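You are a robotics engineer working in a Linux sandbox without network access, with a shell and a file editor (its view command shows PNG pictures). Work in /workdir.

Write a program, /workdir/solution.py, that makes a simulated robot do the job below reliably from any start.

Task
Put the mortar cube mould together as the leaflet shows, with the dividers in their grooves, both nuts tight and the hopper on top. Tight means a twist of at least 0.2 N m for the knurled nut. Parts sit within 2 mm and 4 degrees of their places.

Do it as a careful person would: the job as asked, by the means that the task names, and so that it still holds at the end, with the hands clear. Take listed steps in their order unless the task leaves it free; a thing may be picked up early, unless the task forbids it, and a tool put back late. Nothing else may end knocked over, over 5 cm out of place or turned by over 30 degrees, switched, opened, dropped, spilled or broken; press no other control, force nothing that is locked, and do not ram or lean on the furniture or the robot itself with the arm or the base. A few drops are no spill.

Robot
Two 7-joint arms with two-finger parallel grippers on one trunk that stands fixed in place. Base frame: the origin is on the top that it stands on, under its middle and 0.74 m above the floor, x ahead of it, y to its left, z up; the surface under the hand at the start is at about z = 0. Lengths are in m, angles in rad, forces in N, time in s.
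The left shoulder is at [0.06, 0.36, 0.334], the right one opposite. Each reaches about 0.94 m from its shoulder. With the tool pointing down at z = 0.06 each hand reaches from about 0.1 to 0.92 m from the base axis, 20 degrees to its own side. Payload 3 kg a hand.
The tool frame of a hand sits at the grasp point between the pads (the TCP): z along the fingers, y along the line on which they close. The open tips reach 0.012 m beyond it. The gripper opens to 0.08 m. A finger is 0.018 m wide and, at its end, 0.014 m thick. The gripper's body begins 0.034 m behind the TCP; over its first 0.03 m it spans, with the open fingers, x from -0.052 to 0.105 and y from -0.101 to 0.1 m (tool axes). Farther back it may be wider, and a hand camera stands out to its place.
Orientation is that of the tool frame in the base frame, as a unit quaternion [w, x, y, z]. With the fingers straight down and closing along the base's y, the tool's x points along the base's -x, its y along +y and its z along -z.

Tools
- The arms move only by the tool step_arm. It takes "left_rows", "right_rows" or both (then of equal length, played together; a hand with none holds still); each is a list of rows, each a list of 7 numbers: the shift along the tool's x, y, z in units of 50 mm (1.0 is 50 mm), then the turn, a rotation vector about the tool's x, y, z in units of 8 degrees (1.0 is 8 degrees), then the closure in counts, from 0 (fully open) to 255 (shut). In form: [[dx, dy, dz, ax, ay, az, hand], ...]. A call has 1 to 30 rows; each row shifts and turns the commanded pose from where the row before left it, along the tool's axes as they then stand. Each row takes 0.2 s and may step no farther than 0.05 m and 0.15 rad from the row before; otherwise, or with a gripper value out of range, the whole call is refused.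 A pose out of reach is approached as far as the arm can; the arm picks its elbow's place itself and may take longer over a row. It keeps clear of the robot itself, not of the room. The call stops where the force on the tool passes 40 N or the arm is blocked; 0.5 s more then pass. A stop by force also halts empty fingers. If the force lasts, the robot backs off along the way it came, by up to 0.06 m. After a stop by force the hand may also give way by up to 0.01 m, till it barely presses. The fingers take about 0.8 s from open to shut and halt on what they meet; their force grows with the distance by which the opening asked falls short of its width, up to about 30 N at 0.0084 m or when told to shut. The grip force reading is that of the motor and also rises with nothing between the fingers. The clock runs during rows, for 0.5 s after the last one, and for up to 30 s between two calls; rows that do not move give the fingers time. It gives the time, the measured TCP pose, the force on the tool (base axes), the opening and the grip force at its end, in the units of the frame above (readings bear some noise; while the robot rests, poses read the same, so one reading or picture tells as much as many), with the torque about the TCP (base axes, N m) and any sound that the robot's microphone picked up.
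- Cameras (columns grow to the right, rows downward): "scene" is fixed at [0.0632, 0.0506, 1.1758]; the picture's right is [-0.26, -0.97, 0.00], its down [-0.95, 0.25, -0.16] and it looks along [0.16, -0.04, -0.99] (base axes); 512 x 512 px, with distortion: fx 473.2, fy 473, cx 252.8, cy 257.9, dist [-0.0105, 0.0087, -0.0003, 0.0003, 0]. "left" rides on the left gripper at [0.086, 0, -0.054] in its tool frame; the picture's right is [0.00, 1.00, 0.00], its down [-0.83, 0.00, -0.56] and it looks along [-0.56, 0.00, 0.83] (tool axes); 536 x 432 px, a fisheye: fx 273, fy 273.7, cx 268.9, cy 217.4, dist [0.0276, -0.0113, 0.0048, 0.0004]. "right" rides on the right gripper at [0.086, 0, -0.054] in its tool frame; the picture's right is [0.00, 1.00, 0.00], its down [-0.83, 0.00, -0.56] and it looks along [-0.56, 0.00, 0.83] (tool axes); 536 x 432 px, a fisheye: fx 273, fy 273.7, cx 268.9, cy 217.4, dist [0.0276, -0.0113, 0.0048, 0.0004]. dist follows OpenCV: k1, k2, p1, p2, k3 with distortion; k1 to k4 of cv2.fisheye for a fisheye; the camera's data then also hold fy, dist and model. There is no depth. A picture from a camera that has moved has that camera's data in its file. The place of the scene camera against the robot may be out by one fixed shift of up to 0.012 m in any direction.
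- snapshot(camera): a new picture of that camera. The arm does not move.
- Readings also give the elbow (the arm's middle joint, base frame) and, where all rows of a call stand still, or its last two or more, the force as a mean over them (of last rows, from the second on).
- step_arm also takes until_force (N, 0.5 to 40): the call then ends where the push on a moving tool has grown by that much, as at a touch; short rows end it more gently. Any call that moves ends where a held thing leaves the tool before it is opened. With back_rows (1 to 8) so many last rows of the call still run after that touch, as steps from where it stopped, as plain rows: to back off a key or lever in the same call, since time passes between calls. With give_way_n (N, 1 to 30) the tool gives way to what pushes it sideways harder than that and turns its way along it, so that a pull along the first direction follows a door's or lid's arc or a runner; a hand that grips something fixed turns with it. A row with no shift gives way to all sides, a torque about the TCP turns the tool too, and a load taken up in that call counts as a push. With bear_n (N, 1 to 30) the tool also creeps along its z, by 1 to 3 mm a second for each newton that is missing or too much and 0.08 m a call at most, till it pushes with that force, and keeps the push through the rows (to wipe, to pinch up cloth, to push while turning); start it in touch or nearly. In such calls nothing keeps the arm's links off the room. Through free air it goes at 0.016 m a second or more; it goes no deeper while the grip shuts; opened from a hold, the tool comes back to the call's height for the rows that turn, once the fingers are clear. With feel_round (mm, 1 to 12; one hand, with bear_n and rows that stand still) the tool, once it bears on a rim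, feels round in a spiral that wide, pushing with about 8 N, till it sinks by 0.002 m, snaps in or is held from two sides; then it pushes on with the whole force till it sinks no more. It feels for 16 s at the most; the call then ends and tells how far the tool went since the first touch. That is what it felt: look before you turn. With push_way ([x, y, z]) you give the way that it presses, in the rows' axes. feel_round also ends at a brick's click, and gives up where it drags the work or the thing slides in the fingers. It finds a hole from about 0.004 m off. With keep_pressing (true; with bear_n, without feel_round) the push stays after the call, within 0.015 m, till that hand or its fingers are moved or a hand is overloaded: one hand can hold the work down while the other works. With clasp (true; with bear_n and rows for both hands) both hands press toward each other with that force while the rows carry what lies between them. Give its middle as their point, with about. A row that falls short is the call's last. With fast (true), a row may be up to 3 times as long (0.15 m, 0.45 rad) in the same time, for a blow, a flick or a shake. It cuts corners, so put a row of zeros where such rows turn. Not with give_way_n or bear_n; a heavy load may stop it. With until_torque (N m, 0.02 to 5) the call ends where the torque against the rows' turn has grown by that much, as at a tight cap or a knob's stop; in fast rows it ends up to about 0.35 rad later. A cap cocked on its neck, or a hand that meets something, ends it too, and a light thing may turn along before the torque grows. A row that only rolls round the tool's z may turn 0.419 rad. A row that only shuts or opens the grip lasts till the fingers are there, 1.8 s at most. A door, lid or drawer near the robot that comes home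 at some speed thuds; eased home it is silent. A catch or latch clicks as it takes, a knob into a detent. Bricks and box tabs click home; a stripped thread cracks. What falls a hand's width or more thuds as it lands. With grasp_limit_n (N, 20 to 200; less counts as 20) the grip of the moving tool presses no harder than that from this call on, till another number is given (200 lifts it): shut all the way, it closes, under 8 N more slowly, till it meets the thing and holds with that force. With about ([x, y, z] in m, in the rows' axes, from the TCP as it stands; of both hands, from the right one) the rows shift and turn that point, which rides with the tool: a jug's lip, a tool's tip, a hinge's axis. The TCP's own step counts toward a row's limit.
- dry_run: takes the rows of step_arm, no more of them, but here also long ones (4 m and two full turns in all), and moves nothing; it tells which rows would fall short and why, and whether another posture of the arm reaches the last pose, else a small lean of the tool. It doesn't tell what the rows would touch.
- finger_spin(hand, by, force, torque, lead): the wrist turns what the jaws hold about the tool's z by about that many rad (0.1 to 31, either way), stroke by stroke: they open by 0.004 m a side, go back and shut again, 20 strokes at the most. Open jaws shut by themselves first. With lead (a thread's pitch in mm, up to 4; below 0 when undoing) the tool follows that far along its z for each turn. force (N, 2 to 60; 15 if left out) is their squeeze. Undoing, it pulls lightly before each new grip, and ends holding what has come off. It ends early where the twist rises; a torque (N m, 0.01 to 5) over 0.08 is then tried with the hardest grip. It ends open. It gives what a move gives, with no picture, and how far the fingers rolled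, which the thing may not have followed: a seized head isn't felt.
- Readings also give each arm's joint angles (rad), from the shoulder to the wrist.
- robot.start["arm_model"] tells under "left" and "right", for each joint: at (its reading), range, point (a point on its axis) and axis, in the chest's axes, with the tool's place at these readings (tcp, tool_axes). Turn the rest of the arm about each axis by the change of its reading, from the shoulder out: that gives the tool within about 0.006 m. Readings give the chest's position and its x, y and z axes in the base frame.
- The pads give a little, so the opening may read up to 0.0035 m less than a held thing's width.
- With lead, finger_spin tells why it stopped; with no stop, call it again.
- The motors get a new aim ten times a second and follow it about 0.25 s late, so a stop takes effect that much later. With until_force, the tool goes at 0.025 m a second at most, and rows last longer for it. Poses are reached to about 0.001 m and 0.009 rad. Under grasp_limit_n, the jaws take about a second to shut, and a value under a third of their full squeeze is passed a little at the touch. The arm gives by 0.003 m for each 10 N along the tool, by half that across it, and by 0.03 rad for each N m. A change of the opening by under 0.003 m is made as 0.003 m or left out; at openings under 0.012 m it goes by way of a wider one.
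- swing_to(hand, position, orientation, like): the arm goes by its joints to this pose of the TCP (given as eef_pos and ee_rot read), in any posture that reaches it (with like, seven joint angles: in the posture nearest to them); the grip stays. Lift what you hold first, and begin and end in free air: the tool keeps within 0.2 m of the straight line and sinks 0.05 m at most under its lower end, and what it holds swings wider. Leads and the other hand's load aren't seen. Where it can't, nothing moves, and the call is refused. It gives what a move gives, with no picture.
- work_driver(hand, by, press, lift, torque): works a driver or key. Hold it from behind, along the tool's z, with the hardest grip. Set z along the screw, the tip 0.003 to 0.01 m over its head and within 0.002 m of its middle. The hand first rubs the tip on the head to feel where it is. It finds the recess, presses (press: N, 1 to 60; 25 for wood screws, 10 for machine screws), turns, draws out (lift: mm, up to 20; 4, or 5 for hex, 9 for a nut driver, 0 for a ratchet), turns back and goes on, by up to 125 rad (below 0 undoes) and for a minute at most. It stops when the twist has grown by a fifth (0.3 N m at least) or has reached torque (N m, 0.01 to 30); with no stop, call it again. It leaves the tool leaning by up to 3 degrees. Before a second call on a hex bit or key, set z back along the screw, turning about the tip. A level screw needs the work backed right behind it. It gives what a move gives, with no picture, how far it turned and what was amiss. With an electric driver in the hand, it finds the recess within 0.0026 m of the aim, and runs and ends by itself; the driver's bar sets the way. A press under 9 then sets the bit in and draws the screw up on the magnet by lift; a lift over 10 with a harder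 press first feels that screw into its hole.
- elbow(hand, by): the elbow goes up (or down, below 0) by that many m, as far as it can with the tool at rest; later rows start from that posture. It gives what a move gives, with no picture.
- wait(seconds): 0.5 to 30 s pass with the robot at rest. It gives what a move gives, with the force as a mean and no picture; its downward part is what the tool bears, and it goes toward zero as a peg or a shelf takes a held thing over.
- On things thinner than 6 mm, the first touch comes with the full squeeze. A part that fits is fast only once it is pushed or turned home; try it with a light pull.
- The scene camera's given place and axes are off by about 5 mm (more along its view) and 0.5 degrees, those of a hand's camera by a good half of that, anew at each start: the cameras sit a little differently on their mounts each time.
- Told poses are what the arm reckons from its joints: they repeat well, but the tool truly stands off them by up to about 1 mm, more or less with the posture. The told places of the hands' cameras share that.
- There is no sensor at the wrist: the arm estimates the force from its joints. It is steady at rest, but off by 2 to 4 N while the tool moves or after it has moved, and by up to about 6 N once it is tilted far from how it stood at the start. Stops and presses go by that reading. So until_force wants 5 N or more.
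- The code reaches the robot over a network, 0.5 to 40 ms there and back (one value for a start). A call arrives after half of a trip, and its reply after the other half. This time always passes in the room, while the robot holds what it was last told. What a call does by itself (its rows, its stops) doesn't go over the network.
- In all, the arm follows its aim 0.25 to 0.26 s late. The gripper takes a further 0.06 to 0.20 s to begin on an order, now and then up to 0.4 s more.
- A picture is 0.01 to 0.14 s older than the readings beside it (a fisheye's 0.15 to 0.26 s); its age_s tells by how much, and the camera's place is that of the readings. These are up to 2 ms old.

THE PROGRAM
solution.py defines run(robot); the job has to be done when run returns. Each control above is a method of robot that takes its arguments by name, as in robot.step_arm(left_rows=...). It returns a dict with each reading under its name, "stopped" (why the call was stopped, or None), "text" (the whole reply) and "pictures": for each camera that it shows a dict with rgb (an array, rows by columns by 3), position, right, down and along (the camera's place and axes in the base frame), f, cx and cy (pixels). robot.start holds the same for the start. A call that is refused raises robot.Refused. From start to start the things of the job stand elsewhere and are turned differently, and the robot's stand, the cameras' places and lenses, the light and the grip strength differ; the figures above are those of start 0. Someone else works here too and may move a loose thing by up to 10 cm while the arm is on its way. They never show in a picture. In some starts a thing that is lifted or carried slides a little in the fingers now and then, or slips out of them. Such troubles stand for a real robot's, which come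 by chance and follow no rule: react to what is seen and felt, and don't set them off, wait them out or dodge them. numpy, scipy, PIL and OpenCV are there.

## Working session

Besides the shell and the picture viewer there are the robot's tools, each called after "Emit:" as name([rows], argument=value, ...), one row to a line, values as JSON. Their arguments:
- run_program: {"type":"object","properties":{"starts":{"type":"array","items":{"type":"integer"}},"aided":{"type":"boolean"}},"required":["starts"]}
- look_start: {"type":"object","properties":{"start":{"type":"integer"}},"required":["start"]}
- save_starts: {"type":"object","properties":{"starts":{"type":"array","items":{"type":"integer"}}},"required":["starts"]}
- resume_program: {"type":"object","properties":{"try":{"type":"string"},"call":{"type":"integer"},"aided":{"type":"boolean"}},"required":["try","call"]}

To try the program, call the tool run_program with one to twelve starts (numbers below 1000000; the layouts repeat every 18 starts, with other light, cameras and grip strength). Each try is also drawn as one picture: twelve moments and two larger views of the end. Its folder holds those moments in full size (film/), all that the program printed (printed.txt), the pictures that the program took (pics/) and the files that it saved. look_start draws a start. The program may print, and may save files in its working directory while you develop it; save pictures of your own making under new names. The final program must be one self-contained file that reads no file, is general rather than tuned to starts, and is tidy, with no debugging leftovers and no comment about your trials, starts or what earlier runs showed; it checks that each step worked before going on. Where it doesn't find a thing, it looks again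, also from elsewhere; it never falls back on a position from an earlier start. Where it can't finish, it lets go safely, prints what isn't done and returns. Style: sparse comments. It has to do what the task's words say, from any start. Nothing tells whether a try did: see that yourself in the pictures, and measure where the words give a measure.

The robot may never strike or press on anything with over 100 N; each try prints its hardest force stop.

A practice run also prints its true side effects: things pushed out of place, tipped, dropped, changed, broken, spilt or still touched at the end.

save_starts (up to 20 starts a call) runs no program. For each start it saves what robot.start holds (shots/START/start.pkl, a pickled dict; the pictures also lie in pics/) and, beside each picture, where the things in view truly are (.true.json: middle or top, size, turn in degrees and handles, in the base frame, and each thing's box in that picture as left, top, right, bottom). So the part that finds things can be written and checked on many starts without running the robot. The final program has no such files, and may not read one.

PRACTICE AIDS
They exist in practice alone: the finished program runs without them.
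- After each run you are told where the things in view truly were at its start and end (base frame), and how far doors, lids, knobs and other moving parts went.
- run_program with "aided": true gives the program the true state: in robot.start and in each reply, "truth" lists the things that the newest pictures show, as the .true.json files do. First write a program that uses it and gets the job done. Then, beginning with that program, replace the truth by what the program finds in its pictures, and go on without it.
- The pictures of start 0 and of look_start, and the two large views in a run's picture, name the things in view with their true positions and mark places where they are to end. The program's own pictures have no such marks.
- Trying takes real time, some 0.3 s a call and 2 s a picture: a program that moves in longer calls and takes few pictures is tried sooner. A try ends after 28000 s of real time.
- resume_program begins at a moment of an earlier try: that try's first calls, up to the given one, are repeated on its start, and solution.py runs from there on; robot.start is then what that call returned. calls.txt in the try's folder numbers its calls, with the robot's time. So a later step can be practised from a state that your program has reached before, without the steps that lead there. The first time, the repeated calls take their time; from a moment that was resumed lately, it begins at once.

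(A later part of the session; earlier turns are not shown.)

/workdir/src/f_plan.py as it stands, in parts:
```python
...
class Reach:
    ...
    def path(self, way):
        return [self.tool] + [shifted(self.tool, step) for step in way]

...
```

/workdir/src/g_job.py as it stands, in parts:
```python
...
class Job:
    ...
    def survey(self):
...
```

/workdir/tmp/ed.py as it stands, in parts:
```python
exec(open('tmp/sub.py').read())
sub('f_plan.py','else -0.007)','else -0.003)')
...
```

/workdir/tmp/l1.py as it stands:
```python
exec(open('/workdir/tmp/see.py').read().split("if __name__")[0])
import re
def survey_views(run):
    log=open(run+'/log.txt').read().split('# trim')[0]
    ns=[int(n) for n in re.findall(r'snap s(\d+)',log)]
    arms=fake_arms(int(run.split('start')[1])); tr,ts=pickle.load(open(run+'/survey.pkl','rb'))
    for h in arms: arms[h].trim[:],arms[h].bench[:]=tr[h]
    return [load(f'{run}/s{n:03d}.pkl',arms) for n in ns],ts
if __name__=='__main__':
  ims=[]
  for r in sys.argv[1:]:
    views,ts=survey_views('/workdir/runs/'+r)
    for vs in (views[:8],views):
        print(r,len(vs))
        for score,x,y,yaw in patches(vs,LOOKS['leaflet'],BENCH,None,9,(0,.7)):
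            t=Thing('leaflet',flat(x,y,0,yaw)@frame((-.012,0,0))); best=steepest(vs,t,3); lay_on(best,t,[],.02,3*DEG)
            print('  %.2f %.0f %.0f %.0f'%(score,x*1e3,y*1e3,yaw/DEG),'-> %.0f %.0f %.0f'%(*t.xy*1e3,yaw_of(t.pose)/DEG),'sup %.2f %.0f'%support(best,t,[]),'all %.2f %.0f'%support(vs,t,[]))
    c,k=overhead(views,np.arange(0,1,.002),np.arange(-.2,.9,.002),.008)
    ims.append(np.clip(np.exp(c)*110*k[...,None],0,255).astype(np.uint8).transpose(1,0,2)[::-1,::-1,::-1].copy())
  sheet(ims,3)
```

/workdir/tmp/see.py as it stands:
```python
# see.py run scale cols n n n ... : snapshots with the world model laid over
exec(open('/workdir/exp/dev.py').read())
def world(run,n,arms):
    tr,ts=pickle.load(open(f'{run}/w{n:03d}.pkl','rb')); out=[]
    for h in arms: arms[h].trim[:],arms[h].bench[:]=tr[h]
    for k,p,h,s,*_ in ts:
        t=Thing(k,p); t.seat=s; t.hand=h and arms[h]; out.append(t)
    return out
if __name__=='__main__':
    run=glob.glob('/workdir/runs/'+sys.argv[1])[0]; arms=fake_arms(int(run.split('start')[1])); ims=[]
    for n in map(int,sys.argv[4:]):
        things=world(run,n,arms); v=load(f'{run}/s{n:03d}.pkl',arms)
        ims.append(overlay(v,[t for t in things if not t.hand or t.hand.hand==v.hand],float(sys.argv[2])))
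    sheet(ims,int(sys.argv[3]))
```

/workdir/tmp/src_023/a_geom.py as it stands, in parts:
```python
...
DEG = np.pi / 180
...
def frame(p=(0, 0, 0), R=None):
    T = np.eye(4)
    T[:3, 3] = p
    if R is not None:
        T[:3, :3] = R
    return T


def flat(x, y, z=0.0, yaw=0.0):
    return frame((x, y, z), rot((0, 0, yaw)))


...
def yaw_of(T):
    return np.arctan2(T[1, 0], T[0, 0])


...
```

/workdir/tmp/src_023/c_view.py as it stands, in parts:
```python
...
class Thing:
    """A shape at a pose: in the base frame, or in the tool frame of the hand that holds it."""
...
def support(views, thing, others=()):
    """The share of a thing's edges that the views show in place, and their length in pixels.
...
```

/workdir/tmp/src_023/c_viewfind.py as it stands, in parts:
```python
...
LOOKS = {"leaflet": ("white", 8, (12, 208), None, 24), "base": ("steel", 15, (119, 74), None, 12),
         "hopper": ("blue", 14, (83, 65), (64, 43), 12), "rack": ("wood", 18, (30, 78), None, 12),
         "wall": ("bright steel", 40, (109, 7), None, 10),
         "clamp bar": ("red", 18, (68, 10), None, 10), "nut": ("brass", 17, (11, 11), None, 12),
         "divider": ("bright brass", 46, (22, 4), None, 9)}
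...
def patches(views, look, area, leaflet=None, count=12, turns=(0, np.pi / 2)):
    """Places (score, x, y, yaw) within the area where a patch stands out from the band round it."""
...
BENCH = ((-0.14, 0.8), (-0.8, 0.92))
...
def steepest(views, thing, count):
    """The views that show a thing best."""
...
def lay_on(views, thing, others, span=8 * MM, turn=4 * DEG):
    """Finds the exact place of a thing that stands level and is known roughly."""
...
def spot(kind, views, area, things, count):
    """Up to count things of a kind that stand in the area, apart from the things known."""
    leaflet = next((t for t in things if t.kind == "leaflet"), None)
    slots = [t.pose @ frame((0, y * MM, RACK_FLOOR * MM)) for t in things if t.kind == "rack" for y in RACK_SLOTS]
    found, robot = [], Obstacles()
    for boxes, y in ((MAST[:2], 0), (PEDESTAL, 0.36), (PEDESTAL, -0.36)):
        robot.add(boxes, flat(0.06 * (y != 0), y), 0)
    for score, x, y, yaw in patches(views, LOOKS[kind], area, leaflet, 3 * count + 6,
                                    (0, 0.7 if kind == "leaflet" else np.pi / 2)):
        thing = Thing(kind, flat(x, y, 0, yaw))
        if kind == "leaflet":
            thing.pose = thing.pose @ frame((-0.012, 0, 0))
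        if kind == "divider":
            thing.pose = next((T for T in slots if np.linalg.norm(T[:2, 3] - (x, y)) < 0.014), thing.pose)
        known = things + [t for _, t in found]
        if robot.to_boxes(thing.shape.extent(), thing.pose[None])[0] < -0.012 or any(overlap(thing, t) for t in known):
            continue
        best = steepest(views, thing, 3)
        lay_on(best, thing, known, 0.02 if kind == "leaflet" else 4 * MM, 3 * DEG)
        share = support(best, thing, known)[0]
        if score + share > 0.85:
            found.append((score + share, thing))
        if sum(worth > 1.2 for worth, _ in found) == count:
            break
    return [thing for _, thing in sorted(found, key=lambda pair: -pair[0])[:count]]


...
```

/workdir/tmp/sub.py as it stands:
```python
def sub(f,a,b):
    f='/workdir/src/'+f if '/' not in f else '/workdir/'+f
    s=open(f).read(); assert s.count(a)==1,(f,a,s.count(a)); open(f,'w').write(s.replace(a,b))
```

```bash
cd /workdir && export OMP_NUM_THREADS=1 && time python tmp/l1.py 023_start58 022_start4 023_start76 && ls runs/*/survey.pkl | wc -l && grep -n -i leaflet runs/023_start58/*.txt | head; ls runs/023_start58 | grep -v pkl; grep -n "LEAFLET\|SHEET" src/b_shapes.py
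```

```text
023_start58 8
  0.65 479 350 10 -> 463 355 11 sup 0.50 1477 all 0.54 1887
  0.55 785 420 6 -> 763 416 11 sup 0.33 614 all 0.32 694
  0.51 24 239 12 -> 8 245 13 sup 0.14 863 all 0.14 863
  0.39 57 84 12 -> 53 63 14 sup 0.27 1501 all 0.27 1589
  0.36 -65 492 -2 -> -90 480 1 sup 0.23 257 all 0.23 257
  0.34 -68 400 0 -> -82 395 -3 sup 0.23 138 all 0.23 138
  0.34 -69 351 0 -> -84 347 -1 sup 0.23 411 all 0.23 411
  0.32 545 481 -22 -> 552 499 -21 sup 0.36 895 all 0.36 1047
  0.32 -68 -313 2 -> -71 -322 3 sup 0.43 340 all 0.43 340
023_start58 16
  0.65 479 350 10 -> 464 347 11 sup 0.61 1500 all 0.62 3869
  0.55 785 420 6 -> 763 416 11 sup 0.33 614 all 0.35 1006
  0.51 24 239 12 -> 8 245 13 sup 0.14 899 all 0.14 957
  0.39 56 80 10 -> 46 78 11 sup 0.17 1367 all 0.16 1559
  0.36 -65 492 -2 -> -90 480 1 sup 0.23 257 all 0.05 313
  0.34 -68 400 0 -> -83 389 -1 sup 0.17 289 all 0.09 508
  0.34 -69 351 0 -> -84 347 -1 sup 0.23 411 all 0.08 506
  0.32 24 600 20 -> 9 597 22 sup 0.20 995 all 0.20 1042
  0.32 544 571 -39 -> 546 573 -36 sup 0.30 1027 all 0.21 1968
022_start4 8
  0.65 479 348 10 -> 464 347 11 sup 0.54 1506 all 0.55 2103
  0.58 788 418 4 -> 790 423 9 sup 0.41 625 all 0.39 720
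  0.54 25 239 12 -> 10 233 14 sup 0.13 995 all 0.13 995
  0.46 34 197 12 -> 23 185 15 sup 0.11 1148 all 0.11 1163
  0.36 584 450 -6 -> 582 460 -8 sup 0.35 757 all 0.34 1019
  0.35 -23 313 23 -> -17 321 22 sup 0.18 746 all 0.18 746
  0.34 555 490 -23 -> 551 515 -24 sup 0.32 862 all 0.32 1168
  0.32 -62 495 -2 -> -79 506 -2 sup 0.24 104 all 0.24 104
  0.32 -67 -311 2 -> -75 -311 3 sup 0.28 361 all 0.28 361
022_start4 16
  0.67 479 348 10 -> 464 347 11 sup 0.57 1635 all 0.61 4179
  0.58 788 418 4 -> 790 423 9 sup 0.41 625 all 0.37 1136
  0.54 25 239 12 -> 10 233 14 sup 0.13 995 all 0.14 1118
  0.46 34 197 12 -> 19 200 13 sup 0.07 996 all 0.10 1281
  0.36 28 592 20 -> 27 583 18 sup 0.21 1048 all 0.20 1088
  0.36 44 550 20 -> 19 536 19 sup 0.21 1010 all 0.21 1042
  0.35 585 453 -6 -> 582 461 -8 sup 0.32 999 all 0.28 1947
  0.35 -23 313 23 -> -17 322 22 sup 0.17 745 all 0.17 908
  0.35 554 489 -23 -> 551 514 -24 sup 0.33 1098 all 0.30 2111
023_start76 8
  0.84 477 347 10 -> 464 347 11 sup 0.52 1538 all 0.58 2157
  0.59 26 243 10 -> 8 241 13 sup 0.17 959 all 0.17 960
  0.50 791 415 6 -> 799 423 10 sup 0.39 667 all 0.41 739
  0.35 569 516 -31 -> 561 540 -28 sup 0.26 1035 all 0.28 1277
  0.33 -50 504 -8 -> -65 528 -5 sup 0.10 421 all 0.10 421
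  0.32 -64 462 -2 -> -80 457 -5 sup 0.11 291 all 0.11 291
  0.32 -68 334 0 -> -84 352 -2 sup 0.36 430 all 0.36 430
  0.32 -68 391 0 -> -85 399 -3 sup 0.37 266 all 0.37 266
  0.31 19 613 18 -> 5 614 15 sup 0.16 863 all 0.16 863
023_start76 16
  0.82 478 347 10 -> 462 355 11 sup 0.49 1634 all 0.51 4151
  0.59 26 244 10 -> 12 235 13 sup 0.17 993 all 0.21 1104
  0.50 791 415 6 -> 799 423 10 sup 0.39 667 all 0.39 1086
  0.38 25 601 20 -> 11 604 20 sup 0.18 1017 all 0.18 1098
  0.38 34 580 22 -> 20 583 22 sup 0.22 1051 all 0.21 1146
  0.38 39 565 22 -> 26 554 20 sup 0.24 1050 all 0.24 1135
  0.36 569 517 -31 -> 543 518 -32 sup 0.22 1169 all 0.27 2414
  0.33 -50 504 -8 -> -66 521 -5 sup 0.11 413 all 0.11 424
  0.32 -64 462 -2 -> -71 453 -5 sup 0.13 332 all 0.17 439
60
calls.txt
film
film.png
log.txt
pics
printed.txt
solution.py
11:SHEET = (420, 297)
12:SHEET_LEAN = 54 * DEG
109:    w, back, top = SHEET[0] / 2, SHEET[1] * np.cos(SHEET_LEAN), SHEET[1] * np.sin(SHEET_LEAN)
175:LEAFLET_SHEET = boxes_of(((0, SHEET[1] + 4), (-SHEET[0] / 2 - 2, SHEET[0] / 2 + 2), (-60, 3)))
176:LEAFLET_STAND = boxes_of(((120, 260), (-SHEET[0] / 2, SHEET[0] / 2), (0, 170)))
real	0m9.956s
user	0m9.554s
sys	0m0.320s
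```

View /workdir/tmp/m.png

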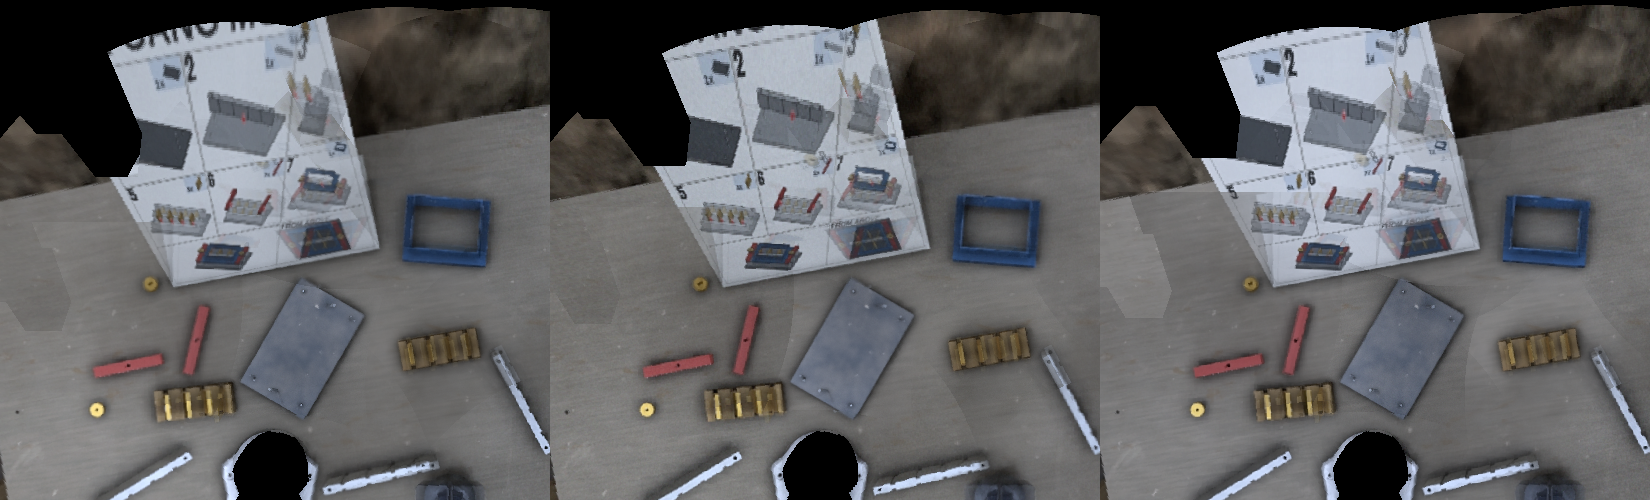

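```bash
cd /workdir && sed -n 100,125p src/b_shapes.py; cat exp/dev.py
```

```text
        s.line((-83, e * 65.3, 0), (83, e * 65.3, 0))
        s.line((e * 83, -62, 7), (e * 83, 62, 7))
    s.hull = s.boxes
    return s


def leaflet_shape():
    """The sheet on its stand: x runs from its foot to the back; the stand is taken as stairs."""
    s = Shape(4.0)
    w, back, top = SHEET[0] / 2, SHEET[1] * np.cos(SHEET_LEAN), SHEET[1] * np.sin(SHEET_LEAN)
    corners = [(0, -w, 3), (0, w, 3), (back, w, top + 3), (back, -w, top + 3)]
    for a, b in zip(corners, corners[1:] + corners[:1]):
        s.line(a, b)
    for k in np.arange(1, 12) / 12:
        s.box((k * back + 4, back), (-w + 2, w - 2), (0, k * top))
    return s


SHAPES = {"base": base_shape(), "wall": wall_shape(0), "side wall": wall_shape(1), "middle wall": wall_shape(2),
          "divider": divider_shape(), "rack": rack_shape(), "clamp bar": clamp_shape(), "nut": nut_shape(),
          "hopper": hopper_shape(), "leaflet": leaflet_shape()}
REVERSIBLE = ("middle wall", "side wall", "divider", "nut")


def resting(kind, pose):
    """The pose of a part centred on the origin, lying on the face that is lowest in the given pose."""
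import pickle,glob,sys,os,time
def _src(*fs):
    for f in fs: exec(compile(open('/workdir/'+f).read(),f,'exec'),globals())
_src(*[f[len('/workdir/'):] for f in sorted(glob.glob('/workdir/src/*.py'))])
np.set_printoptions(suppress=True,linewidth=200,precision=2)
def tool_of(rd,h):
    q=rd[h+'_ee_rot']; return frame(rd[h+'_eef_pos'],Rotation.from_quat([*q[1:],q[0]]).as_matrix())
class Fake:
    class Refused(Exception): pass
    def __init__(s,n=0): s.start=pickle.load(open(f'/workdir/shots/{n%18}/start.pkl','rb'))
def fake_arms(n=0,robot=None):
    robot=robot or Fake(n); rd=dict(robot.start); arms={h:Arm(robot,rd,h) for h in HANDS}
    arms['left'].other,arms['right'].other=arms['right'],arms['left']; return arms
def load(f,arms):
    p=pickle.load(open(f,'rb')); h=p['cam']; a=arms[h]; a.readings.update(p['read'])
    a.robot.wait=lambda seconds:{}
    a.robot.snapshot=lambda camera:{'pictures':{h:p}}
    v=a.look(); v.name=os.path.basename(f); v.hand=h; v.truth=p.get('truth'); v.read=p['read']; return v
def overlay(v,things,sc=2,crop=None,others=None):
    im=v.rgb.astype(np.uint8)[...,::-1].copy(); im[v.free==0]//=2
    im=cv2.resize(im,None,fx=sc,fy=sc,interpolation=cv2.INTER_CUBIC)
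    for t in things:
        e=Edges(v,t,others or things,2.5)
        if not len(e): continue
        at,hh=e.peaks(); ok=((np.abs(at)<1)&(hh>1.3*EDGE_FLOOR)).any(1)
        for uv,o in zip(e.uv,ok):
            cv2.circle(im,tuple(np.rint(((uv+.5)*sc-.5)*4).astype(int)),2 if sc<2 else 3,(0,255,0) if o else (255,0,255),-1,cv2.LINE_AA,2)
    if crop: im=im[int(crop[1]*sc):int(crop[3]*sc),int(crop[0]*sc):int(crop[2]*sc)]
    return im[::-1,::-1]
def sheet(ims,cols,out='/workdir/tmp/m.png'):
    H=max(i.shape[0] for i in ims);W=max(i.shape[1] for i in ims)
    ims=[cv2.copyMakeBorder(np.ascontiguousarray(i),0,H-i.shape[0],0,W-i.shape[1],0) for i in ims]
    while len(ims)%cols: ims.append(np.zeros_like(ims[0]))
    cv2.imwrite(out,np.vstack([np.hstack(ims[r:r+cols]) for r in range(0,len(ims),cols)]))
import json
KIND={'mould base':'base','mould middle wall':'middle wall','mould side wall':'side wall','mould divider':'divider','clamp bar':'clamp bar','filling hopper':'hopper','knurled nut':'nut'}
def things_from(lst):
    out={}
    for t in lst:
        k=KIND[t['name']]; yaw=t['yaw']+(90 if k in('divider','clamp bar') else 0)
        out[(k,tuple(t['centre']))]=Thing(k,flat(*t['centre'][:2],t['foot_top_z'][0],yaw*DEG))
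    return list(out.values())
def truth_of(n):
    return things_from([t for c in ('scene','left','right') for t in json.load(open(f'/workdir/shots/{n%18}/pics/000_{c}.true.json'))['things']])
def rundir(n): return f'/workdir/runs/00{5 if n<6 else 6}_start{n}'
def views_of(n):
    arms=fake_arms(n); return [load(f,arms) for f in sorted(glob.glob(rundir(n)+'/s*.pkl'))]
```

```bash
cd /workdir && export OMP_NUM_THREADS=1 && cat > tmp/l2.py <<'E'
exec(open('/workdir/tmp/l1.py').read().split("if __name__=='__main__':\n  ims")[0])
runs=sorted(glob.glob('/workdir/runs/*/survey.pkl'),key=lambda f:(int(f.split('start')[1].split('/')[0])%18,f))
k=int(sys.argv[1])
for f in runs[k::2]:
    r=os.path.dirname(f)
    try: views,ts=survey_views(r)
    except Exception as e: print(r,'ERR',e); continue
    line='%2d %s'%(int(r.split('start')[1])%18,r.split('/')[-1])
    for vs in (views[:8],views):
        c=[]
        for score,x,y,yaw in patches(vs,LOOKS['leaflet'],BENCH,None,9,(0,.7)):
            t=Thing('leaflet',flat(x,y,0,yaw)@frame((-.012,0,0))); best=steepest(vs,t,3); lay_on(best,t,[],.02,3*DEG)
            sh,L=support(best,t,[]); c.append((score+sh,score,sh,L,*t.xy*1e3,yaw_of(t.pose)/DEG))
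        c.sort(reverse=True); b=c[0]; o=[d for d in c if np.hypot(d[4]-b[4],d[5]-b[5])>25]
        line+=' | %.2f=%.2f+%.2f L%4.0f (%4.0f %4.0f %3.0f)'%b+(' 2nd %.2f=%.2f+%.2f L%4.0f (%4.0f %4.0f)'%o[0][:6] if o else '')
    print(line,flush=True)
E
(python tmp/l2.py 0 > tmp/l2a.txt 2>&1 &) ; python tmp/l2.py 1 > tmp/l2b.txt 2>&1; sleep 8; sort -n tmp/l2a.txt tmp/l2b.txt
```

```text
 0 010_start18 | 1.34=0.73+0.61 L1184 ( 578   19 -11) 2nd 0.81=0.46+0.35 L1006 ( 630  -15) | 1.34=0.73+0.61 L1184 ( 578   19 -11) 2nd 0.81=0.46+0.35 L1006 ( 630  -15)
 0 016_start36 | 1.51=0.74+0.77 L1192 ( 576   20 -11) 2nd 0.73=0.40+0.33 L1045 ( 625   -8) | 1.51=0.74+0.77 L1192 ( 576   20 -11) 2nd 0.73=0.40+0.33 L1045 ( 625   -8)
 0 022_start0 | 1.41=0.70+0.71 L1179 ( 578   18 -11) 2nd 0.76=0.42+0.33 L1019 ( 629  -15) | 1.41=0.70+0.71 L1179 ( 578   18 -11) 2nd 0.76=0.42+0.33 L1019 ( 629  -15)
 0 022_start18 | 1.36=0.77+0.59 L1185 ( 578   20 -11) 2nd 0.81=0.45+0.36 L1036 ( 626   -4) | 1.36=0.77+0.59 L1185 ( 578   20 -11) 2nd 0.81=0.45+0.36 L1036 ( 626   -4)
 0 023_start54 | 1.51=0.81+0.70 L1183 ( 577   19 -11) 2nd 0.79=0.43+0.36 L1043 ( 630   -9) | 1.51=0.81+0.71 L1183 ( 577   19 -11) 2nd 0.79=0.43+0.36 L1043 ( 630   -9)
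 1 010_start19 | 1.23=0.75+0.49 L1283 ( 545    4  -5) 2nd 1.02=0.52+0.50 L 337 ( -67  446) | 1.22=0.75+0.48 L1283 ( 545    4  -5) 2nd 1.02=0.31+0.71 L 635 ( -97 -215)
 1 016_start37 | 1.29=0.78+0.51 L1430 ( 546    6  -5) 2nd 0.84=0.31+0.53 L 684 ( -77  217) | 1.29=0.78+0.51 L1430 ( 546    6  -5) 2nd 0.84=0.31+0.53 L 669 ( -77  219)
 1 021_start19 | 1.26=0.75+0.51 L1285 ( 545    4  -5) 2nd 1.03=0.52+0.51 L 333 ( -67  447) | 1.26=0.75+0.50 L1285 ( 545    4  -5) 2nd 1.03=0.52+0.51 L 333 ( -67  447)
 2 016_start38 | 1.18=0.68+0.50 L1254 ( 553   35  10) 2nd 0.67=0.48+0.19 L 324 ( -80  394) | 1.18=0.68+0.50 L1254 ( 553   35  10) 2nd 0.68=0.48+0.20 L 324 ( -80  395)
 2 021_start38 | 1.18=0.68+0.51 L1241 ( 553   33  10) 2nd 0.78=0.47+0.31 L 202 ( -81  372) | 1.18=0.68+0.50 L1241 ( 553   33  10) 2nd 0.76=0.47+0.29 L 199 ( -81  372)
 3 010_start21 | 1.22=0.61+0.61 L1200 ( 566    9  -8) 2nd 0.88=0.52+0.35 L1217 ( 575   81) | 1.28=0.61+0.66 L1444 ( 566    8  -8) 2nd 0.70=0.36+0.34 L1099 ( 609  -18)
 3 022_start21 | 1.24=0.61+0.63 L1177 ( 567   18  -8) 2nd 0.74=0.36+0.38 L1140 ( 597  -25) | 1.30=0.62+0.68 L1431 ( 566    8  -8) 2nd 0.77=0.31+0.46 L 326 (-101  409)
 3 022_start3 | 1.24=0.56+0.68 L1240 ( 568   17  -8) 2nd 0.73=0.37+0.36 L1099 ( 610  -21) | 1.16=0.56+0.60 L1287 ( 567    8  -8) 2nd 0.72=0.37+0.36 L1099 ( 610  -21)
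 3 023_start57 | 1.12=0.56+0.56 L1197 ( 566    8  -8) 2nd 0.76=0.49+0.28 L1228 ( 576   80) | 1.24=0.56+0.68 L1204 ( 568   17  -8) 2nd 0.76=0.49+0.28 L1230 ( 576   80)
 4 010_start22 | 1.30=0.75+0.55 L1481 ( 465  347  11) 2nd 0.88=0.52+0.36 L 608 ( 791  423) | 1.30=0.75+0.55 L1481 ( 465  347  11) 2nd 0.88=0.52+0.36 L 608 ( 791  423)
 4 016_start40 | 1.27=0.73+0.54 L1531 ( 464  347  11) 2nd 0.96=0.56+0.40 L 644 ( 796  423) | 1.22=0.73+0.50 L1643 ( 463  355  11) 2nd 0.96=0.56+0.40 L 644 ( 796  423)
 4 021_start40 | 1.25=0.72+0.52 L1515 ( 463  354  11) 2nd 0.98=0.56+0.42 L 646 ( 798  424) | 1.22=0.72+0.50 L1634 ( 463  354  11) 2nd 0.98=0.56+0.42 L 646 ( 798  424)
 4 022_start22 | 1.29=0.75+0.54 L1488 ( 465  347  11) 2nd 0.91=0.54+0.38 L 609 ( 790  423) | 1.29=0.74+0.55 L1629 ( 465  347  11) 2nd 0.91=0.54+0.38 L 609 ( 790  423)
 4 022_start4 | 1.19=0.65+0.54 L1506 ( 464  347  11) 2nd 0.99=0.58+0.41 L 625 ( 790  423) | 1.24=0.67+0.57 L1635 ( 464  347  11) 2nd 0.99=0.58+0.41 L 625 ( 790  423)
 4 023_start58 | 1.15=0.65+0.50 L1477 ( 463  355  11) 2nd 0.88=0.55+0.33 L 614 ( 763  416) | 1.26=0.65+0.61 L1500 ( 464  347  11) 2nd 0.88=0.55+0.33 L 614 ( 763  416)
 4 023_start76 | 1.36=0.84+0.52 L1538 ( 464  347  11) 2nd 0.89=0.50+0.39 L 667 ( 799  423) | 1.30=0.82+0.49 L1634 ( 462  355  11) 2nd 0.89=0.50+0.39 L 667 ( 799  423)
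 5 009_start5 | 1.51=0.92+0.59 L1305 ( 565   78   9) 2nd 1.05=0.32+0.73 L 138 (-105  464) | 1.51=0.92+0.59 L1305 ( 565   78   9) 2nd 1.22=0.32+0.90 L  82 (-112  493)
 5 010_start23 | 1.27=0.72+0.55 L1291 ( 565   78   9) 2nd 0.84=0.31+0.53 L 956 ( 669   83) | 1.27=0.72+0.55 L1291 ( 565   78   9) 2nd 0.84=0.31+0.53 L 956 ( 669   83)
 5 022_start5 | 1.42=0.84+0.58 L1303 ( 565   78   9) 2nd 0.61=0.48+0.13 L1692 ( 118   37) | 1.42=0.84+0.58 L1303 ( 565   78   9) 2nd 0.61=0.32+0.30 L 583 ( -87 -220)
 5 023_start59 | 1.40=0.75+0.65 L1273 ( 564   79   9) 2nd 0.84=0.34+0.50 L  46 (-130  494) | 1.40=0.75+0.65 L1273 ( 564   79   9) 2nd 0.84=0.34+0.50 L  46 (-130  494)
 6 016_start42 | 1.28=0.49+0.79 L 282 (-116  552  -4) 2nd 1.24=0.84+0.39 L1970 ( 485   86) | 1.28=0.49+0.79 L 282 (-116  552  -4) 2nd 1.24=0.84+0.39 L1970 ( 485   86)
 6 021_start42 | 1.30=0.49+0.81 L 263 (-117  526  -4) 2nd 1.16=0.84+0.32 L1933 ( 484   87) | 1.16=0.84+0.32 L1933 ( 484   87  -3) 2nd 1.12=0.49+0.63 L 314 (-117  526)
 6 023_start60 | 1.29=0.80+0.50 L1665 ( 484   77  -3) 2nd 0.82=0.55+0.27 L 825 ( -20  213) | 1.30=0.80+0.50 L1665 ( 484   77  -3) 2nd 0.81=0.42+0.38 L1425 ( 516   69)
 7 016_start43 | 1.14=0.67+0.47 L1261 ( 559   39   6) 2nd 0.75=0.56+0.19 L 925 (  16  232) | 1.14=0.67+0.46 L1261 ( 559   39   6) 2nd 0.81=0.56+0.25 L 950 (  19  226)
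 7 021_start43 | 1.13=0.68+0.45 L1275 ( 559   39   6) 2nd 0.72=0.54+0.19 L1911 ( 200 -160) | 1.13=0.68+0.45 L1275 ( 559   39   6) 2nd 0.73=0.46+0.26 L 935 (  15  277)
 8 010_start26 | 1.20=0.67+0.53 L1511 ( 540  151   9) 2nd 0.82=0.41+0.41 L1183 ( 637  134) | 1.19=0.67+0.53 L1511 ( 540  151   9) 2nd 0.82=0.41+0.41 L1183 ( 637  134)
 8 021_start26 | 1.21=0.66+0.55 L1478 ( 541  143   9) 2nd 0.84=0.43+0.42 L 348 ( -94  294) | 1.21=0.66+0.55 L1478 ( 541  143   9) 2nd 0.78=0.40+0.38 L1185 ( 637  135)
 9 016_start45 | 1.47=0.82+0.65 L1375 ( 539  -96  -0) 2nd 0.79=0.54+0.25 L1776 ( 149   46) | 1.46=0.80+0.65 L1375 ( 539  -96  -0) 2nd 0.77=0.54+0.23 L1811 ( 155  -14)
 9 021_start45 | 1.43=0.82+0.61 L1382 ( 538 -106  -0) 2nd 0.73=0.57+0.16 L1843 ( 156  -32) | 1.57=0.80+0.77 L1377 ( 538  -97  -1) 2nd 0.74=0.53+0.21 L1804 ( 155  -15)
10 016_start46 | 1.37=0.78+0.59 L1207 ( 561   25   6) 2nd 0.79=0.35+0.44 L 232 ( -88  449) | 1.37=0.78+0.59 L1207 ( 561   25   6) 2nd 0.81=0.35+0.46 L 226 ( -89  468)
10 021_start46 | 1.39=0.77+0.61 L1221 ( 561   25   6) 2nd 0.52=0.35+0.18 L1847 ( 143   -9) | 1.38=0.77+0.61 L1221 ( 561   25   6) 2nd 0.79=0.34+0.44 L 231 ( -89  452)
10 022_start10 | 1.37=0.74+0.63 L1171 ( 561   25   6) 2nd 0.69=0.35+0.34 L 222 ( -99  453) | 1.38=0.74+0.64 L1171 ( 561   25   6) 2nd 0.82=0.35+0.46 L 235 ( -90  435)
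10 022_start46 | 1.37=0.77+0.60 L1207 ( 561   25   6) 2nd 0.89=0.34+0.55 L 219 ( -90  435) | 1.37=0.78+0.59 L1207 ( 561   26   6) 2nd 0.89=0.34+0.55 L 219 ( -90  435)
10 023_start64 | 1.33=0.83+0.50 L1213 ( 561   26   6) 2nd 0.71=0.35+0.37 L 216 (-102  406) | 1.33=0.83+0.50 L1213 ( 561   26   6) 2nd 0.89=0.34+0.55 L 234 ( -92  464)
10 023_start82 | 1.38=0.74+0.64 L1169 ( 562   25   6) 2nd 0.71=0.34+0.37 L 360 ( -90  469) | 1.39=0.74+0.65 L1169 ( 562   25   6) 2nd 0.71=0.34+0.37 L 360 ( -90  469)
11 016_start47 | 1.30=0.71+0.59 L1236 ( 564  -20  10) 2nd 0.69=0.44+0.24 L 793 (  -2  313) | 1.32=0.71+0.62 L1264 ( 564  -20  10) 2nd 0.69=0.36+0.34 L1020 ( 635   28)
11 021_start47 | 1.32=0.70+0.61 L1231 ( 564  -21  10) 2nd 0.66=0.36+0.30 L1011 ( 636   26) | 1.31=0.70+0.61 L1250 ( 564  -21  10) 2nd 0.66=0.36+0.30 L1011 ( 636   26)
12 009_start12 | 1.16=0.66+0.50 L1440 ( 553  204   6) 2nd 1.10=0.35+0.75 L 226 ( -86  484) | 1.21=0.66+0.55 L1428 ( 551  216   6) 2nd 1.09=0.35+0.75 L 226 ( -86  484)
12 016_start48 | 1.27=0.71+0.57 L1449 ( 551  214   6) 2nd 0.90=0.34+0.56 L 303 ( -83  382) | 1.27=0.70+0.56 L1449 ( 551  214   6) 2nd 1.15=0.32+0.83 L 248 ( -91  510)
12 022_start12 | 1.12=0.65+0.47 L1427 ( 550  226   6) 2nd 1.08=0.34+0.74 L 207 ( -85  472) | 1.21=0.66+0.55 L1437 ( 551  216   6) 2nd 0.93=0.34+0.59 L 238 ( -86  485)
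12 023_start66 | 1.28=0.67+0.61 L1456 ( 552  213   6) 2nd 0.80=0.31+0.49 L 679 ( -62 -213) | 1.28=0.66+0.61 L1456 ( 552  213   6) 2nd 0.80=0.31+0.49 L 679 ( -62 -213)
13 016_start49 | 1.29=0.69+0.60 L1301 ( 583 -150   7) 2nd 0.96=0.32+0.65 L 126 ( -76  467) | 1.33=0.69+0.64 L 868 ( 584 -154   7) 2nd 0.94=0.51+0.43 L1268 ( 618 -142)
13 022_start13 | 1.23=0.68+0.55 L1259 ( 586 -163   7) 2nd 0.61=0.32+0.30 L 653 ( -64 -206) | 1.28=0.62+0.67 L1051 ( 584 -154   7) 2nd 0.91=0.49+0.42 L1075 ( 621 -147)
13 023_start67 | 1.37=0.72+0.64 L1316 ( 583 -151   7) 2nd 0.68=0.32+0.36 L 128 ( -79 -483) | 1.26=0.63+0.63 L1116 ( 584 -154   7) 2nd 0.93=0.47+0.46 L1343 ( 623 -147)
14 009_start14 | 1.36=0.81+0.55 L1216 ( 572   12  -9) 2nd 0.72=0.32+0.40 L 231 (-103  486) | 1.36=0.81+0.55 L1216 ( 572   12  -9) 2nd 0.72=0.32+0.40 L 231 (-103  486)
14 021_start14 | 1.31=0.73+0.58 L1198 ( 572   13  -9) 2nd 0.80=0.34+0.46 L 108 ( -86 -420) | 1.31=0.73+0.58 L1198 ( 572   13  -9) 2nd 0.80=0.34+0.46 L 108 ( -86 -420)
15 010_start33 | 1.39=0.47+0.91 L 474 ( -73  505   3) 2nd 1.33=0.75+0.58 L1351 ( 553  147) | 1.40=0.47+0.93 L 472 ( -73  508   2) 2nd 1.33=0.75+0.58 L1351 ( 553  147)
15 021_start33 | 1.37=0.49+0.88 L 471 ( -73  507   2) 2nd 1.36=0.75+0.61 L1348 ( 553  147) | 1.37=0.49+0.88 L 471 ( -74  517   2) 2nd 1.35=0.75+0.60 L1348 ( 553  147)
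16 009_start16 | 1.15=0.65+0.50 L1184 ( 577  -24 -14) 2nd 0.73=0.38+0.34 L1119 ( 632  -38) | 1.16=0.65+0.51 L1184 ( 577  -24 -14) 2nd 0.72=0.38+0.33 L1119 ( 632  -38)
16 010_start34 | 1.29=0.74+0.56 L1191 ( 579  -23 -14) 2nd 0.56=0.47+0.09 L1897 ( 174  -84) | 1.29=0.74+0.56 L1191 ( 579  -23 -14) 2nd 0.55=0.32+0.23 L 188 ( -92  371)
16 022_start16 | 1.14=0.60+0.55 L1174 ( 577  -25 -14) 2nd 0.71=0.53+0.18 L1878 ( 160 -126) | 1.14=0.60+0.55 L1174 ( 577  -25 -14) 2nd 0.67=0.33+0.34 L 935 ( 671  -58)
16 023_start70 | 1.21=0.75+0.46 L1208 ( 577  -25 -14) 2nd 0.61=0.48+0.13 L1867 ( 178 -140) | 1.22=0.75+0.47 L1208 ( 577  -25 -14) 2nd 0.57=0.31+0.26 L 476 ( -59  278)
17 016_start53 | 1.28=0.77+0.51 L1147 ( 603 -164  17) 2nd 0.96=0.32+0.64 L 113 ( -76 -504) | 1.28=0.77+0.51 L1147 ( 603 -164  17) 2nd 0.66=0.34+0.31 L 182 ( -85  244)
17 021_start53 | 1.28=0.76+0.51 L1148 ( 603 -164  17) 2nd 0.55=0.31+0.24 L 606 ( -69 -232) | 1.28=0.76+0.51 L1148 ( 603 -164  17) 2nd 0.56=0.35+0.20 L 506 ( -87  242)
17 023_start71 | 1.40=0.80+0.60 L1181 ( 604 -165  17) 2nd 0.68=0.33+0.35 L 335 (-101  326) | 1.40=0.80+0.60 L1181 ( 604 -165  17) 2nd 0.68=0.33+0.35 L 335 (-101  326)
```

```bash
cd /workdir && python - <<'E'
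exec(open('tmp/sub.py').read())
sub('c_viewfind.py','''        known = things + [t for _, t in found]
''','''        known = things + [t for _, t in found if count > 1]
''')
sub('c_viewfind.py','''        share = support(best, thing, known)[0]
        if score + share > 0.85:
''','''        share, length = support(best, thing, known)
        if kind == "leaflet":
            share *= min(1, length / 1100)
        if score + share > 0.85:
''')
E
cat exp/n4.py; cat tmp/n5.py; cat exp/rec.py exp/rec2.py; cat res.sh
```

```text
def _truth(arm):
    r=arm.robot.snapshot(camera=arm.hand)
    return [(t['centre'],t['yaw']) for t in r.get('truth',[]) if 'nut' in t['name']][:1]
def run(robot):
    job=Job(robot); _restore(job,'/workdir/runs/023_start66/c663.pkl'); arm=job.arms[0]
    def test():
        T=spun(arm.pose,2.0); arm.move(spun(T,-1),T)
        for tq in (.15,.25,.3,.4,.5,.7):
            for shut in (0,1):
                if not shut and tq>.26: continue
                arm.move(spun(T,.15)); arm.move(T)
                if shut: arm.grip(0)
                t0=arm.torque[2]; s=arm.move(*[spun(T,-a) for a in np.arange(.15,1.3,.15)],until_torque=tq); t1=arm.torque[2]
                arm.grip(ROUND_NUT); _log('## test',tq,'shut',shut,bool(s),'turned %.2f'%wrap(yaw_of(T)-yaw_of(arm.pose)),t0,t1,arm.torque[2],shut and _truth(arm))
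        arm.move(spun(T,-.3)); arm.move(spun(T,-.15)); arm.grip(0); t0=arm.torque[2]
        for k in range(10):
            arm.move(spun(arm.aim,.04)); _log('## undo %.2f'%(arm.torque[2]-t0),_truth(arm),'%.1f'%(yaw_of(arm.pose)/DEG))
        arm.grip(ROUND_NUT); _log('## q',_v(arm.q,2),_six(arm.pose)); arm.call('elbow',hand=arm.hand,by=.1); _log('## q',_v(arm.q,2),_six(arm.pose)); arm.aim=arm.pose
        arm.move(raised(arm.aim,.045)); _log('## lifted',_six(arm.pose)); job.persist(job.assemble); job.persist(job.withdraw)
    _guard(test)
import re,glob,pickle,sys,numpy as np
np.set_printoptions(suppress=True,precision=2,linewidth=200)
for f in sorted(glob.glob(f'/workdir/runs/{sys.argv[1]}*/log.txt')):
    run=f[:-8]; out=[];last=None; qs=[]
    for l in open(f):
        m=re.match(r'snap s(\d+) (\w+)',l)
        if m: last=m
        if l.startswith('# level') and 'Missing' not in l:
            q=pickle.load(open(f'{run}/s{last[1]}.pkl','rb'))['read'][last[2]+'_joint angles']; qs.append('%.1f/%.1f'%(q[2],q[6]))
        m=re.match(r'# stroke 0.6 twist (\S+)',l)
        if m: out.append(m[1][:5])
        if ' tighten ' in l:
            print(run[-2:],last[2][0],'q3/q7',*qs,'| twist',*out,'' if 'None' in l else 'X'); out=[];qs=[]


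# dev recorder: saves every snapshot with readings, logs every call
import pickle as _pk, time as _tm, traceback as _tb
np.set_printoptions(suppress=True, linewidth=200, precision=2)
_call = Arm.call
_count = [0]; _calls = [0]
def _log(*a): print(*a,file=open('log.txt','a'))
def _v(x,d=1): return '['+' '.join(f'{v:.{d}f}' for v in x)+']'
def _six(T): return _v(T[:3,3]*1e3)+_v(rotvec(T)/DEG)
def _logged(self, name, **kw):
    _calls[0]+=1
    try:
        r = _call(self, name, **kw)
    except Trouble as e:
        _log(f'!! REFUSED {name} {e}',_v(kw.get('like',[]),2)); raise
    if name == 'snapshot':
        c = kw['camera']; p = dict(r['pictures'][c]); p['cam'] = c; p['truth'] = r.get('truth')
        p['read'] = {k: v for k, v in self.readings.items() if k not in ('pictures', 'truth', 'text', 'arm_model', 'scene', 'left', 'right')}
        _pk.dump(p, open(f's{_count[0]:03d}.pkl', 'wb')); line = f'snap s{_count[0]:03d} {c}'; _count[0] += 1
    elif 't' in r:
        h = self.hand
        opts = ' '.join(f'{k}={v:.3g}' if isinstance(v,float) else f'{k}={v}' for k, v in kw.items() if not k.endswith('_rows') and k not in ('position', 'orientation', 'like', 'hand'))
        line = f"c{_calls[0]} {r['t']:.0f}s {name} {h[0]} n={len(kw.get(h + '_rows', []))} {opts} p={_v(np.array(r[h + '_eef_pos']) * 1e3)} F={_v(r[h + '_wrist_force'])} Tz={r[h+'_torque'][2]} w={r[h + '_gripper_width']}"
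        if 'like' in kw: line += f" J={_v(r[h + '_joint angles'], 2)} dq={np.abs(np.array(kw['like']) - r[h + '_joint angles']).max():.2f}"
        extra = [l for l in r['text'].split('\n') if not l.startswith(('stops so far','t:', 'left_', 'right_', 'chest', 'left joints', 'right joints'))]
        if extra: line += ' | ' + ' / '.join(extra).replace("the force on the tool changed by as much as was asked; the commanded pose now lies on the row's line, as far along as the tool got","touch")
    else:
        line = f"{name} {r['text']}"
    _log(line)
    return r
Arm.call = _logged

def _wrap(cls,name,after):
    f=getattr(cls,name)
    def g(self,*a,**k):
        t0=_tm.process_time()
        try: r=f(self,*a,**k)
        except Trouble as e:
            after(self,repr(e),_tm.process_time()-t0,*a); raise
        after(self,r,_tm.process_time()-t0,*a); return r
    setattr(cls,name,g)
_job=[None]; _grasp=[np.eye(4)]
def _state(job): return ({a.hand:(a.trim.copy(),a.bench.copy()) for a in job.arms},[(t.kind,t.pose,t.hand and t.hand.hand,t.seat,t.astray,t.tight) for t in job.things])
def _restore(job,f):
    tr,ts=_pk.load(open(f,'rb')); job.things=[]; job.floor=0.0
    for a in job.arms: a.trim[:],a.bench[:]=tr[a.hand]
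    for k,p,h,s,*more in ts:
        t=Thing(k,p); t.seat=s; job.things.append(t)
        if more: t.astray,t.tight=more
        if h: t.hand=job.arms[HANDS.index(h)]; t.hand.held=t; t.hand.closure=255
def _save(): _pk.dump(_state(_job[0]),open(f'c{_calls[0]}.pkl','wb'))
_init=Job.__init__
def _i(self,robot): _init(self,robot); _job[0]=self
Job.__init__=_i
_look=Arm.look
def _lk(self):
    _pk.dump(_state(_job[0]),open(f'w{_count[0]:03d}.pkl','wb')); return _look(self)
Arm.look=_lk
def _sv(job,r,dt):
    _pk.dump(_state(job),open('survey.pkl','wb'))
    for a in job.arms: _log('# trim',a.hand,_six(a.trim))
    _log('# things',len(job.things),f'cpu {dt:.0f}')
_wrap(Job,'survey',_sv)
def _pl(pl,p,dt):
    _save()
    if p and not p.put: return _log(f'## c{_calls[0]} plan shove',pl.kind,p.arm.hand,_six(p.pick.tool),_v(p.pick.shift*1e3),_six(p.place),f'cpu {dt:.0f}')
    if p: _grasp[0]=g=p.grasp.held
    _log(f'## c{_calls[0]} plan',pl.kind,p and f"{p.arm.hand} {p.cost:.1f} from {_v(p.thing.xy*1e3,0)} grasp {_v(g[:2,3]*1e3,0)} pitch {np.arcsin(g[2,0])/DEG:.0f} skew {p.grasp.skew} "+('seat '+_v(p.seat[:2,3]*1e3,0) if p.seat is not None else 'to '+_six(p.place)),f'cpu {dt:.0f}')
_wrap(Planner,'best',_pl)
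_wrap(Job,'confirm',lambda job,r,dt,v,t:_log('# confirm',t.kind,r or '',_six(t.pose),_v(support([v],t,job.things),2)))
_feel=feel
def feel(v,t,o):
    r=_feel(v,t,o); _log('# feel',t.kind,_six(t.pose@_grasp[0]),f'{r:.2f}'); return r
_sup=support; _last=[None]
def support(v,t,o=()):
    r=_sup(v,t,o); _last[0]=r,t.pose; return r
_wrap(Job,'sight',lambda job,r,dt,v,k,p:_log('# sight',_v(_last[0][0],2),_six(_last[0][1]),r if isinstance(r,str) else 'seat off '+_six(inv(_last[0][1]@p)@r)))
_wrap(Job,'line_up',lambda job,r,dt,p:_log('# part in seat frame',r if isinstance(r,str) else _six(inv(r@p.thing.pose)@p.arm.pose@p.thing.pose)))
_wrap(Job,'check_seat',lambda job,r,dt,v,t:_log('## seated',t.kind,r or '',_six(inv(t.pose)@_last[0][1]),_v(_last[0][0],2)))
_wrap(Job,'level',lambda job,r,dt,v,t:_log('# level',r if isinstance(r,str) else f'{r*1e3:.1f}',_v(support([v],t,job.things),2)))
_wrap(Job,'tighten',lambda job,r,dt,t:(_save(),_log(f'## c{_calls[0]} tighten',r,f'cpu {dt:.0f}')))
_recover=Job.recover
def _rc(job,e):
    _save(); _log(f'## c{_calls[0]} TROUBLE',repr(e)); return _recover(job,e)
Job.recover=_rc
_run=run
def _guard(f,*a):
    try: f(*a)
    except Exception as e:
        _log('!! '+_tb.format_exc()); print('FAILED',repr(e))
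    _save(); _log(f'## c{_calls[0]} end')
def run(robot): _guard(_run,robot)
_wrap(Job,'stroke',lambda job,r,dt,a,n,t,by,*_:_log('# stroke %.1f twist'%by,r if isinstance(r,str) else '%.2f'%r))
_lc=label_contrast
def label_contrast(*a):
    r=_lc(*a); _log('# label contrast',r); return r
_wrap(Job,'find_label',lambda job,r,dt:_log('## label',r,'base yaw %.0f'%(yaw_of(job.base.pose)/DEG)))
_wrap(Hunt,'best',lambda h,r,dt:_log('## hunt',h.kind,f's{_count[0]-len(h.views)}+{len(h.views)}',_six(r[0]),'up',_v(r[0][2,:3],2),'%.2f'%r[1],f'cpu {dt:.0f}'))
_wrap(Job,'shove',lambda job,r,dt,p:_log('## shoved',r,p.thing.kind,_six(p.place),_six(p.thing.pose)))
#!/bin/sh
# res.sh 010_start21/c505 [extra.py]
cd /workdir; sed "s#RESUME#$1#" exp/res.py > tmp/res_.py; shift; ./mk.sh tmp/res_.py "$@"
```

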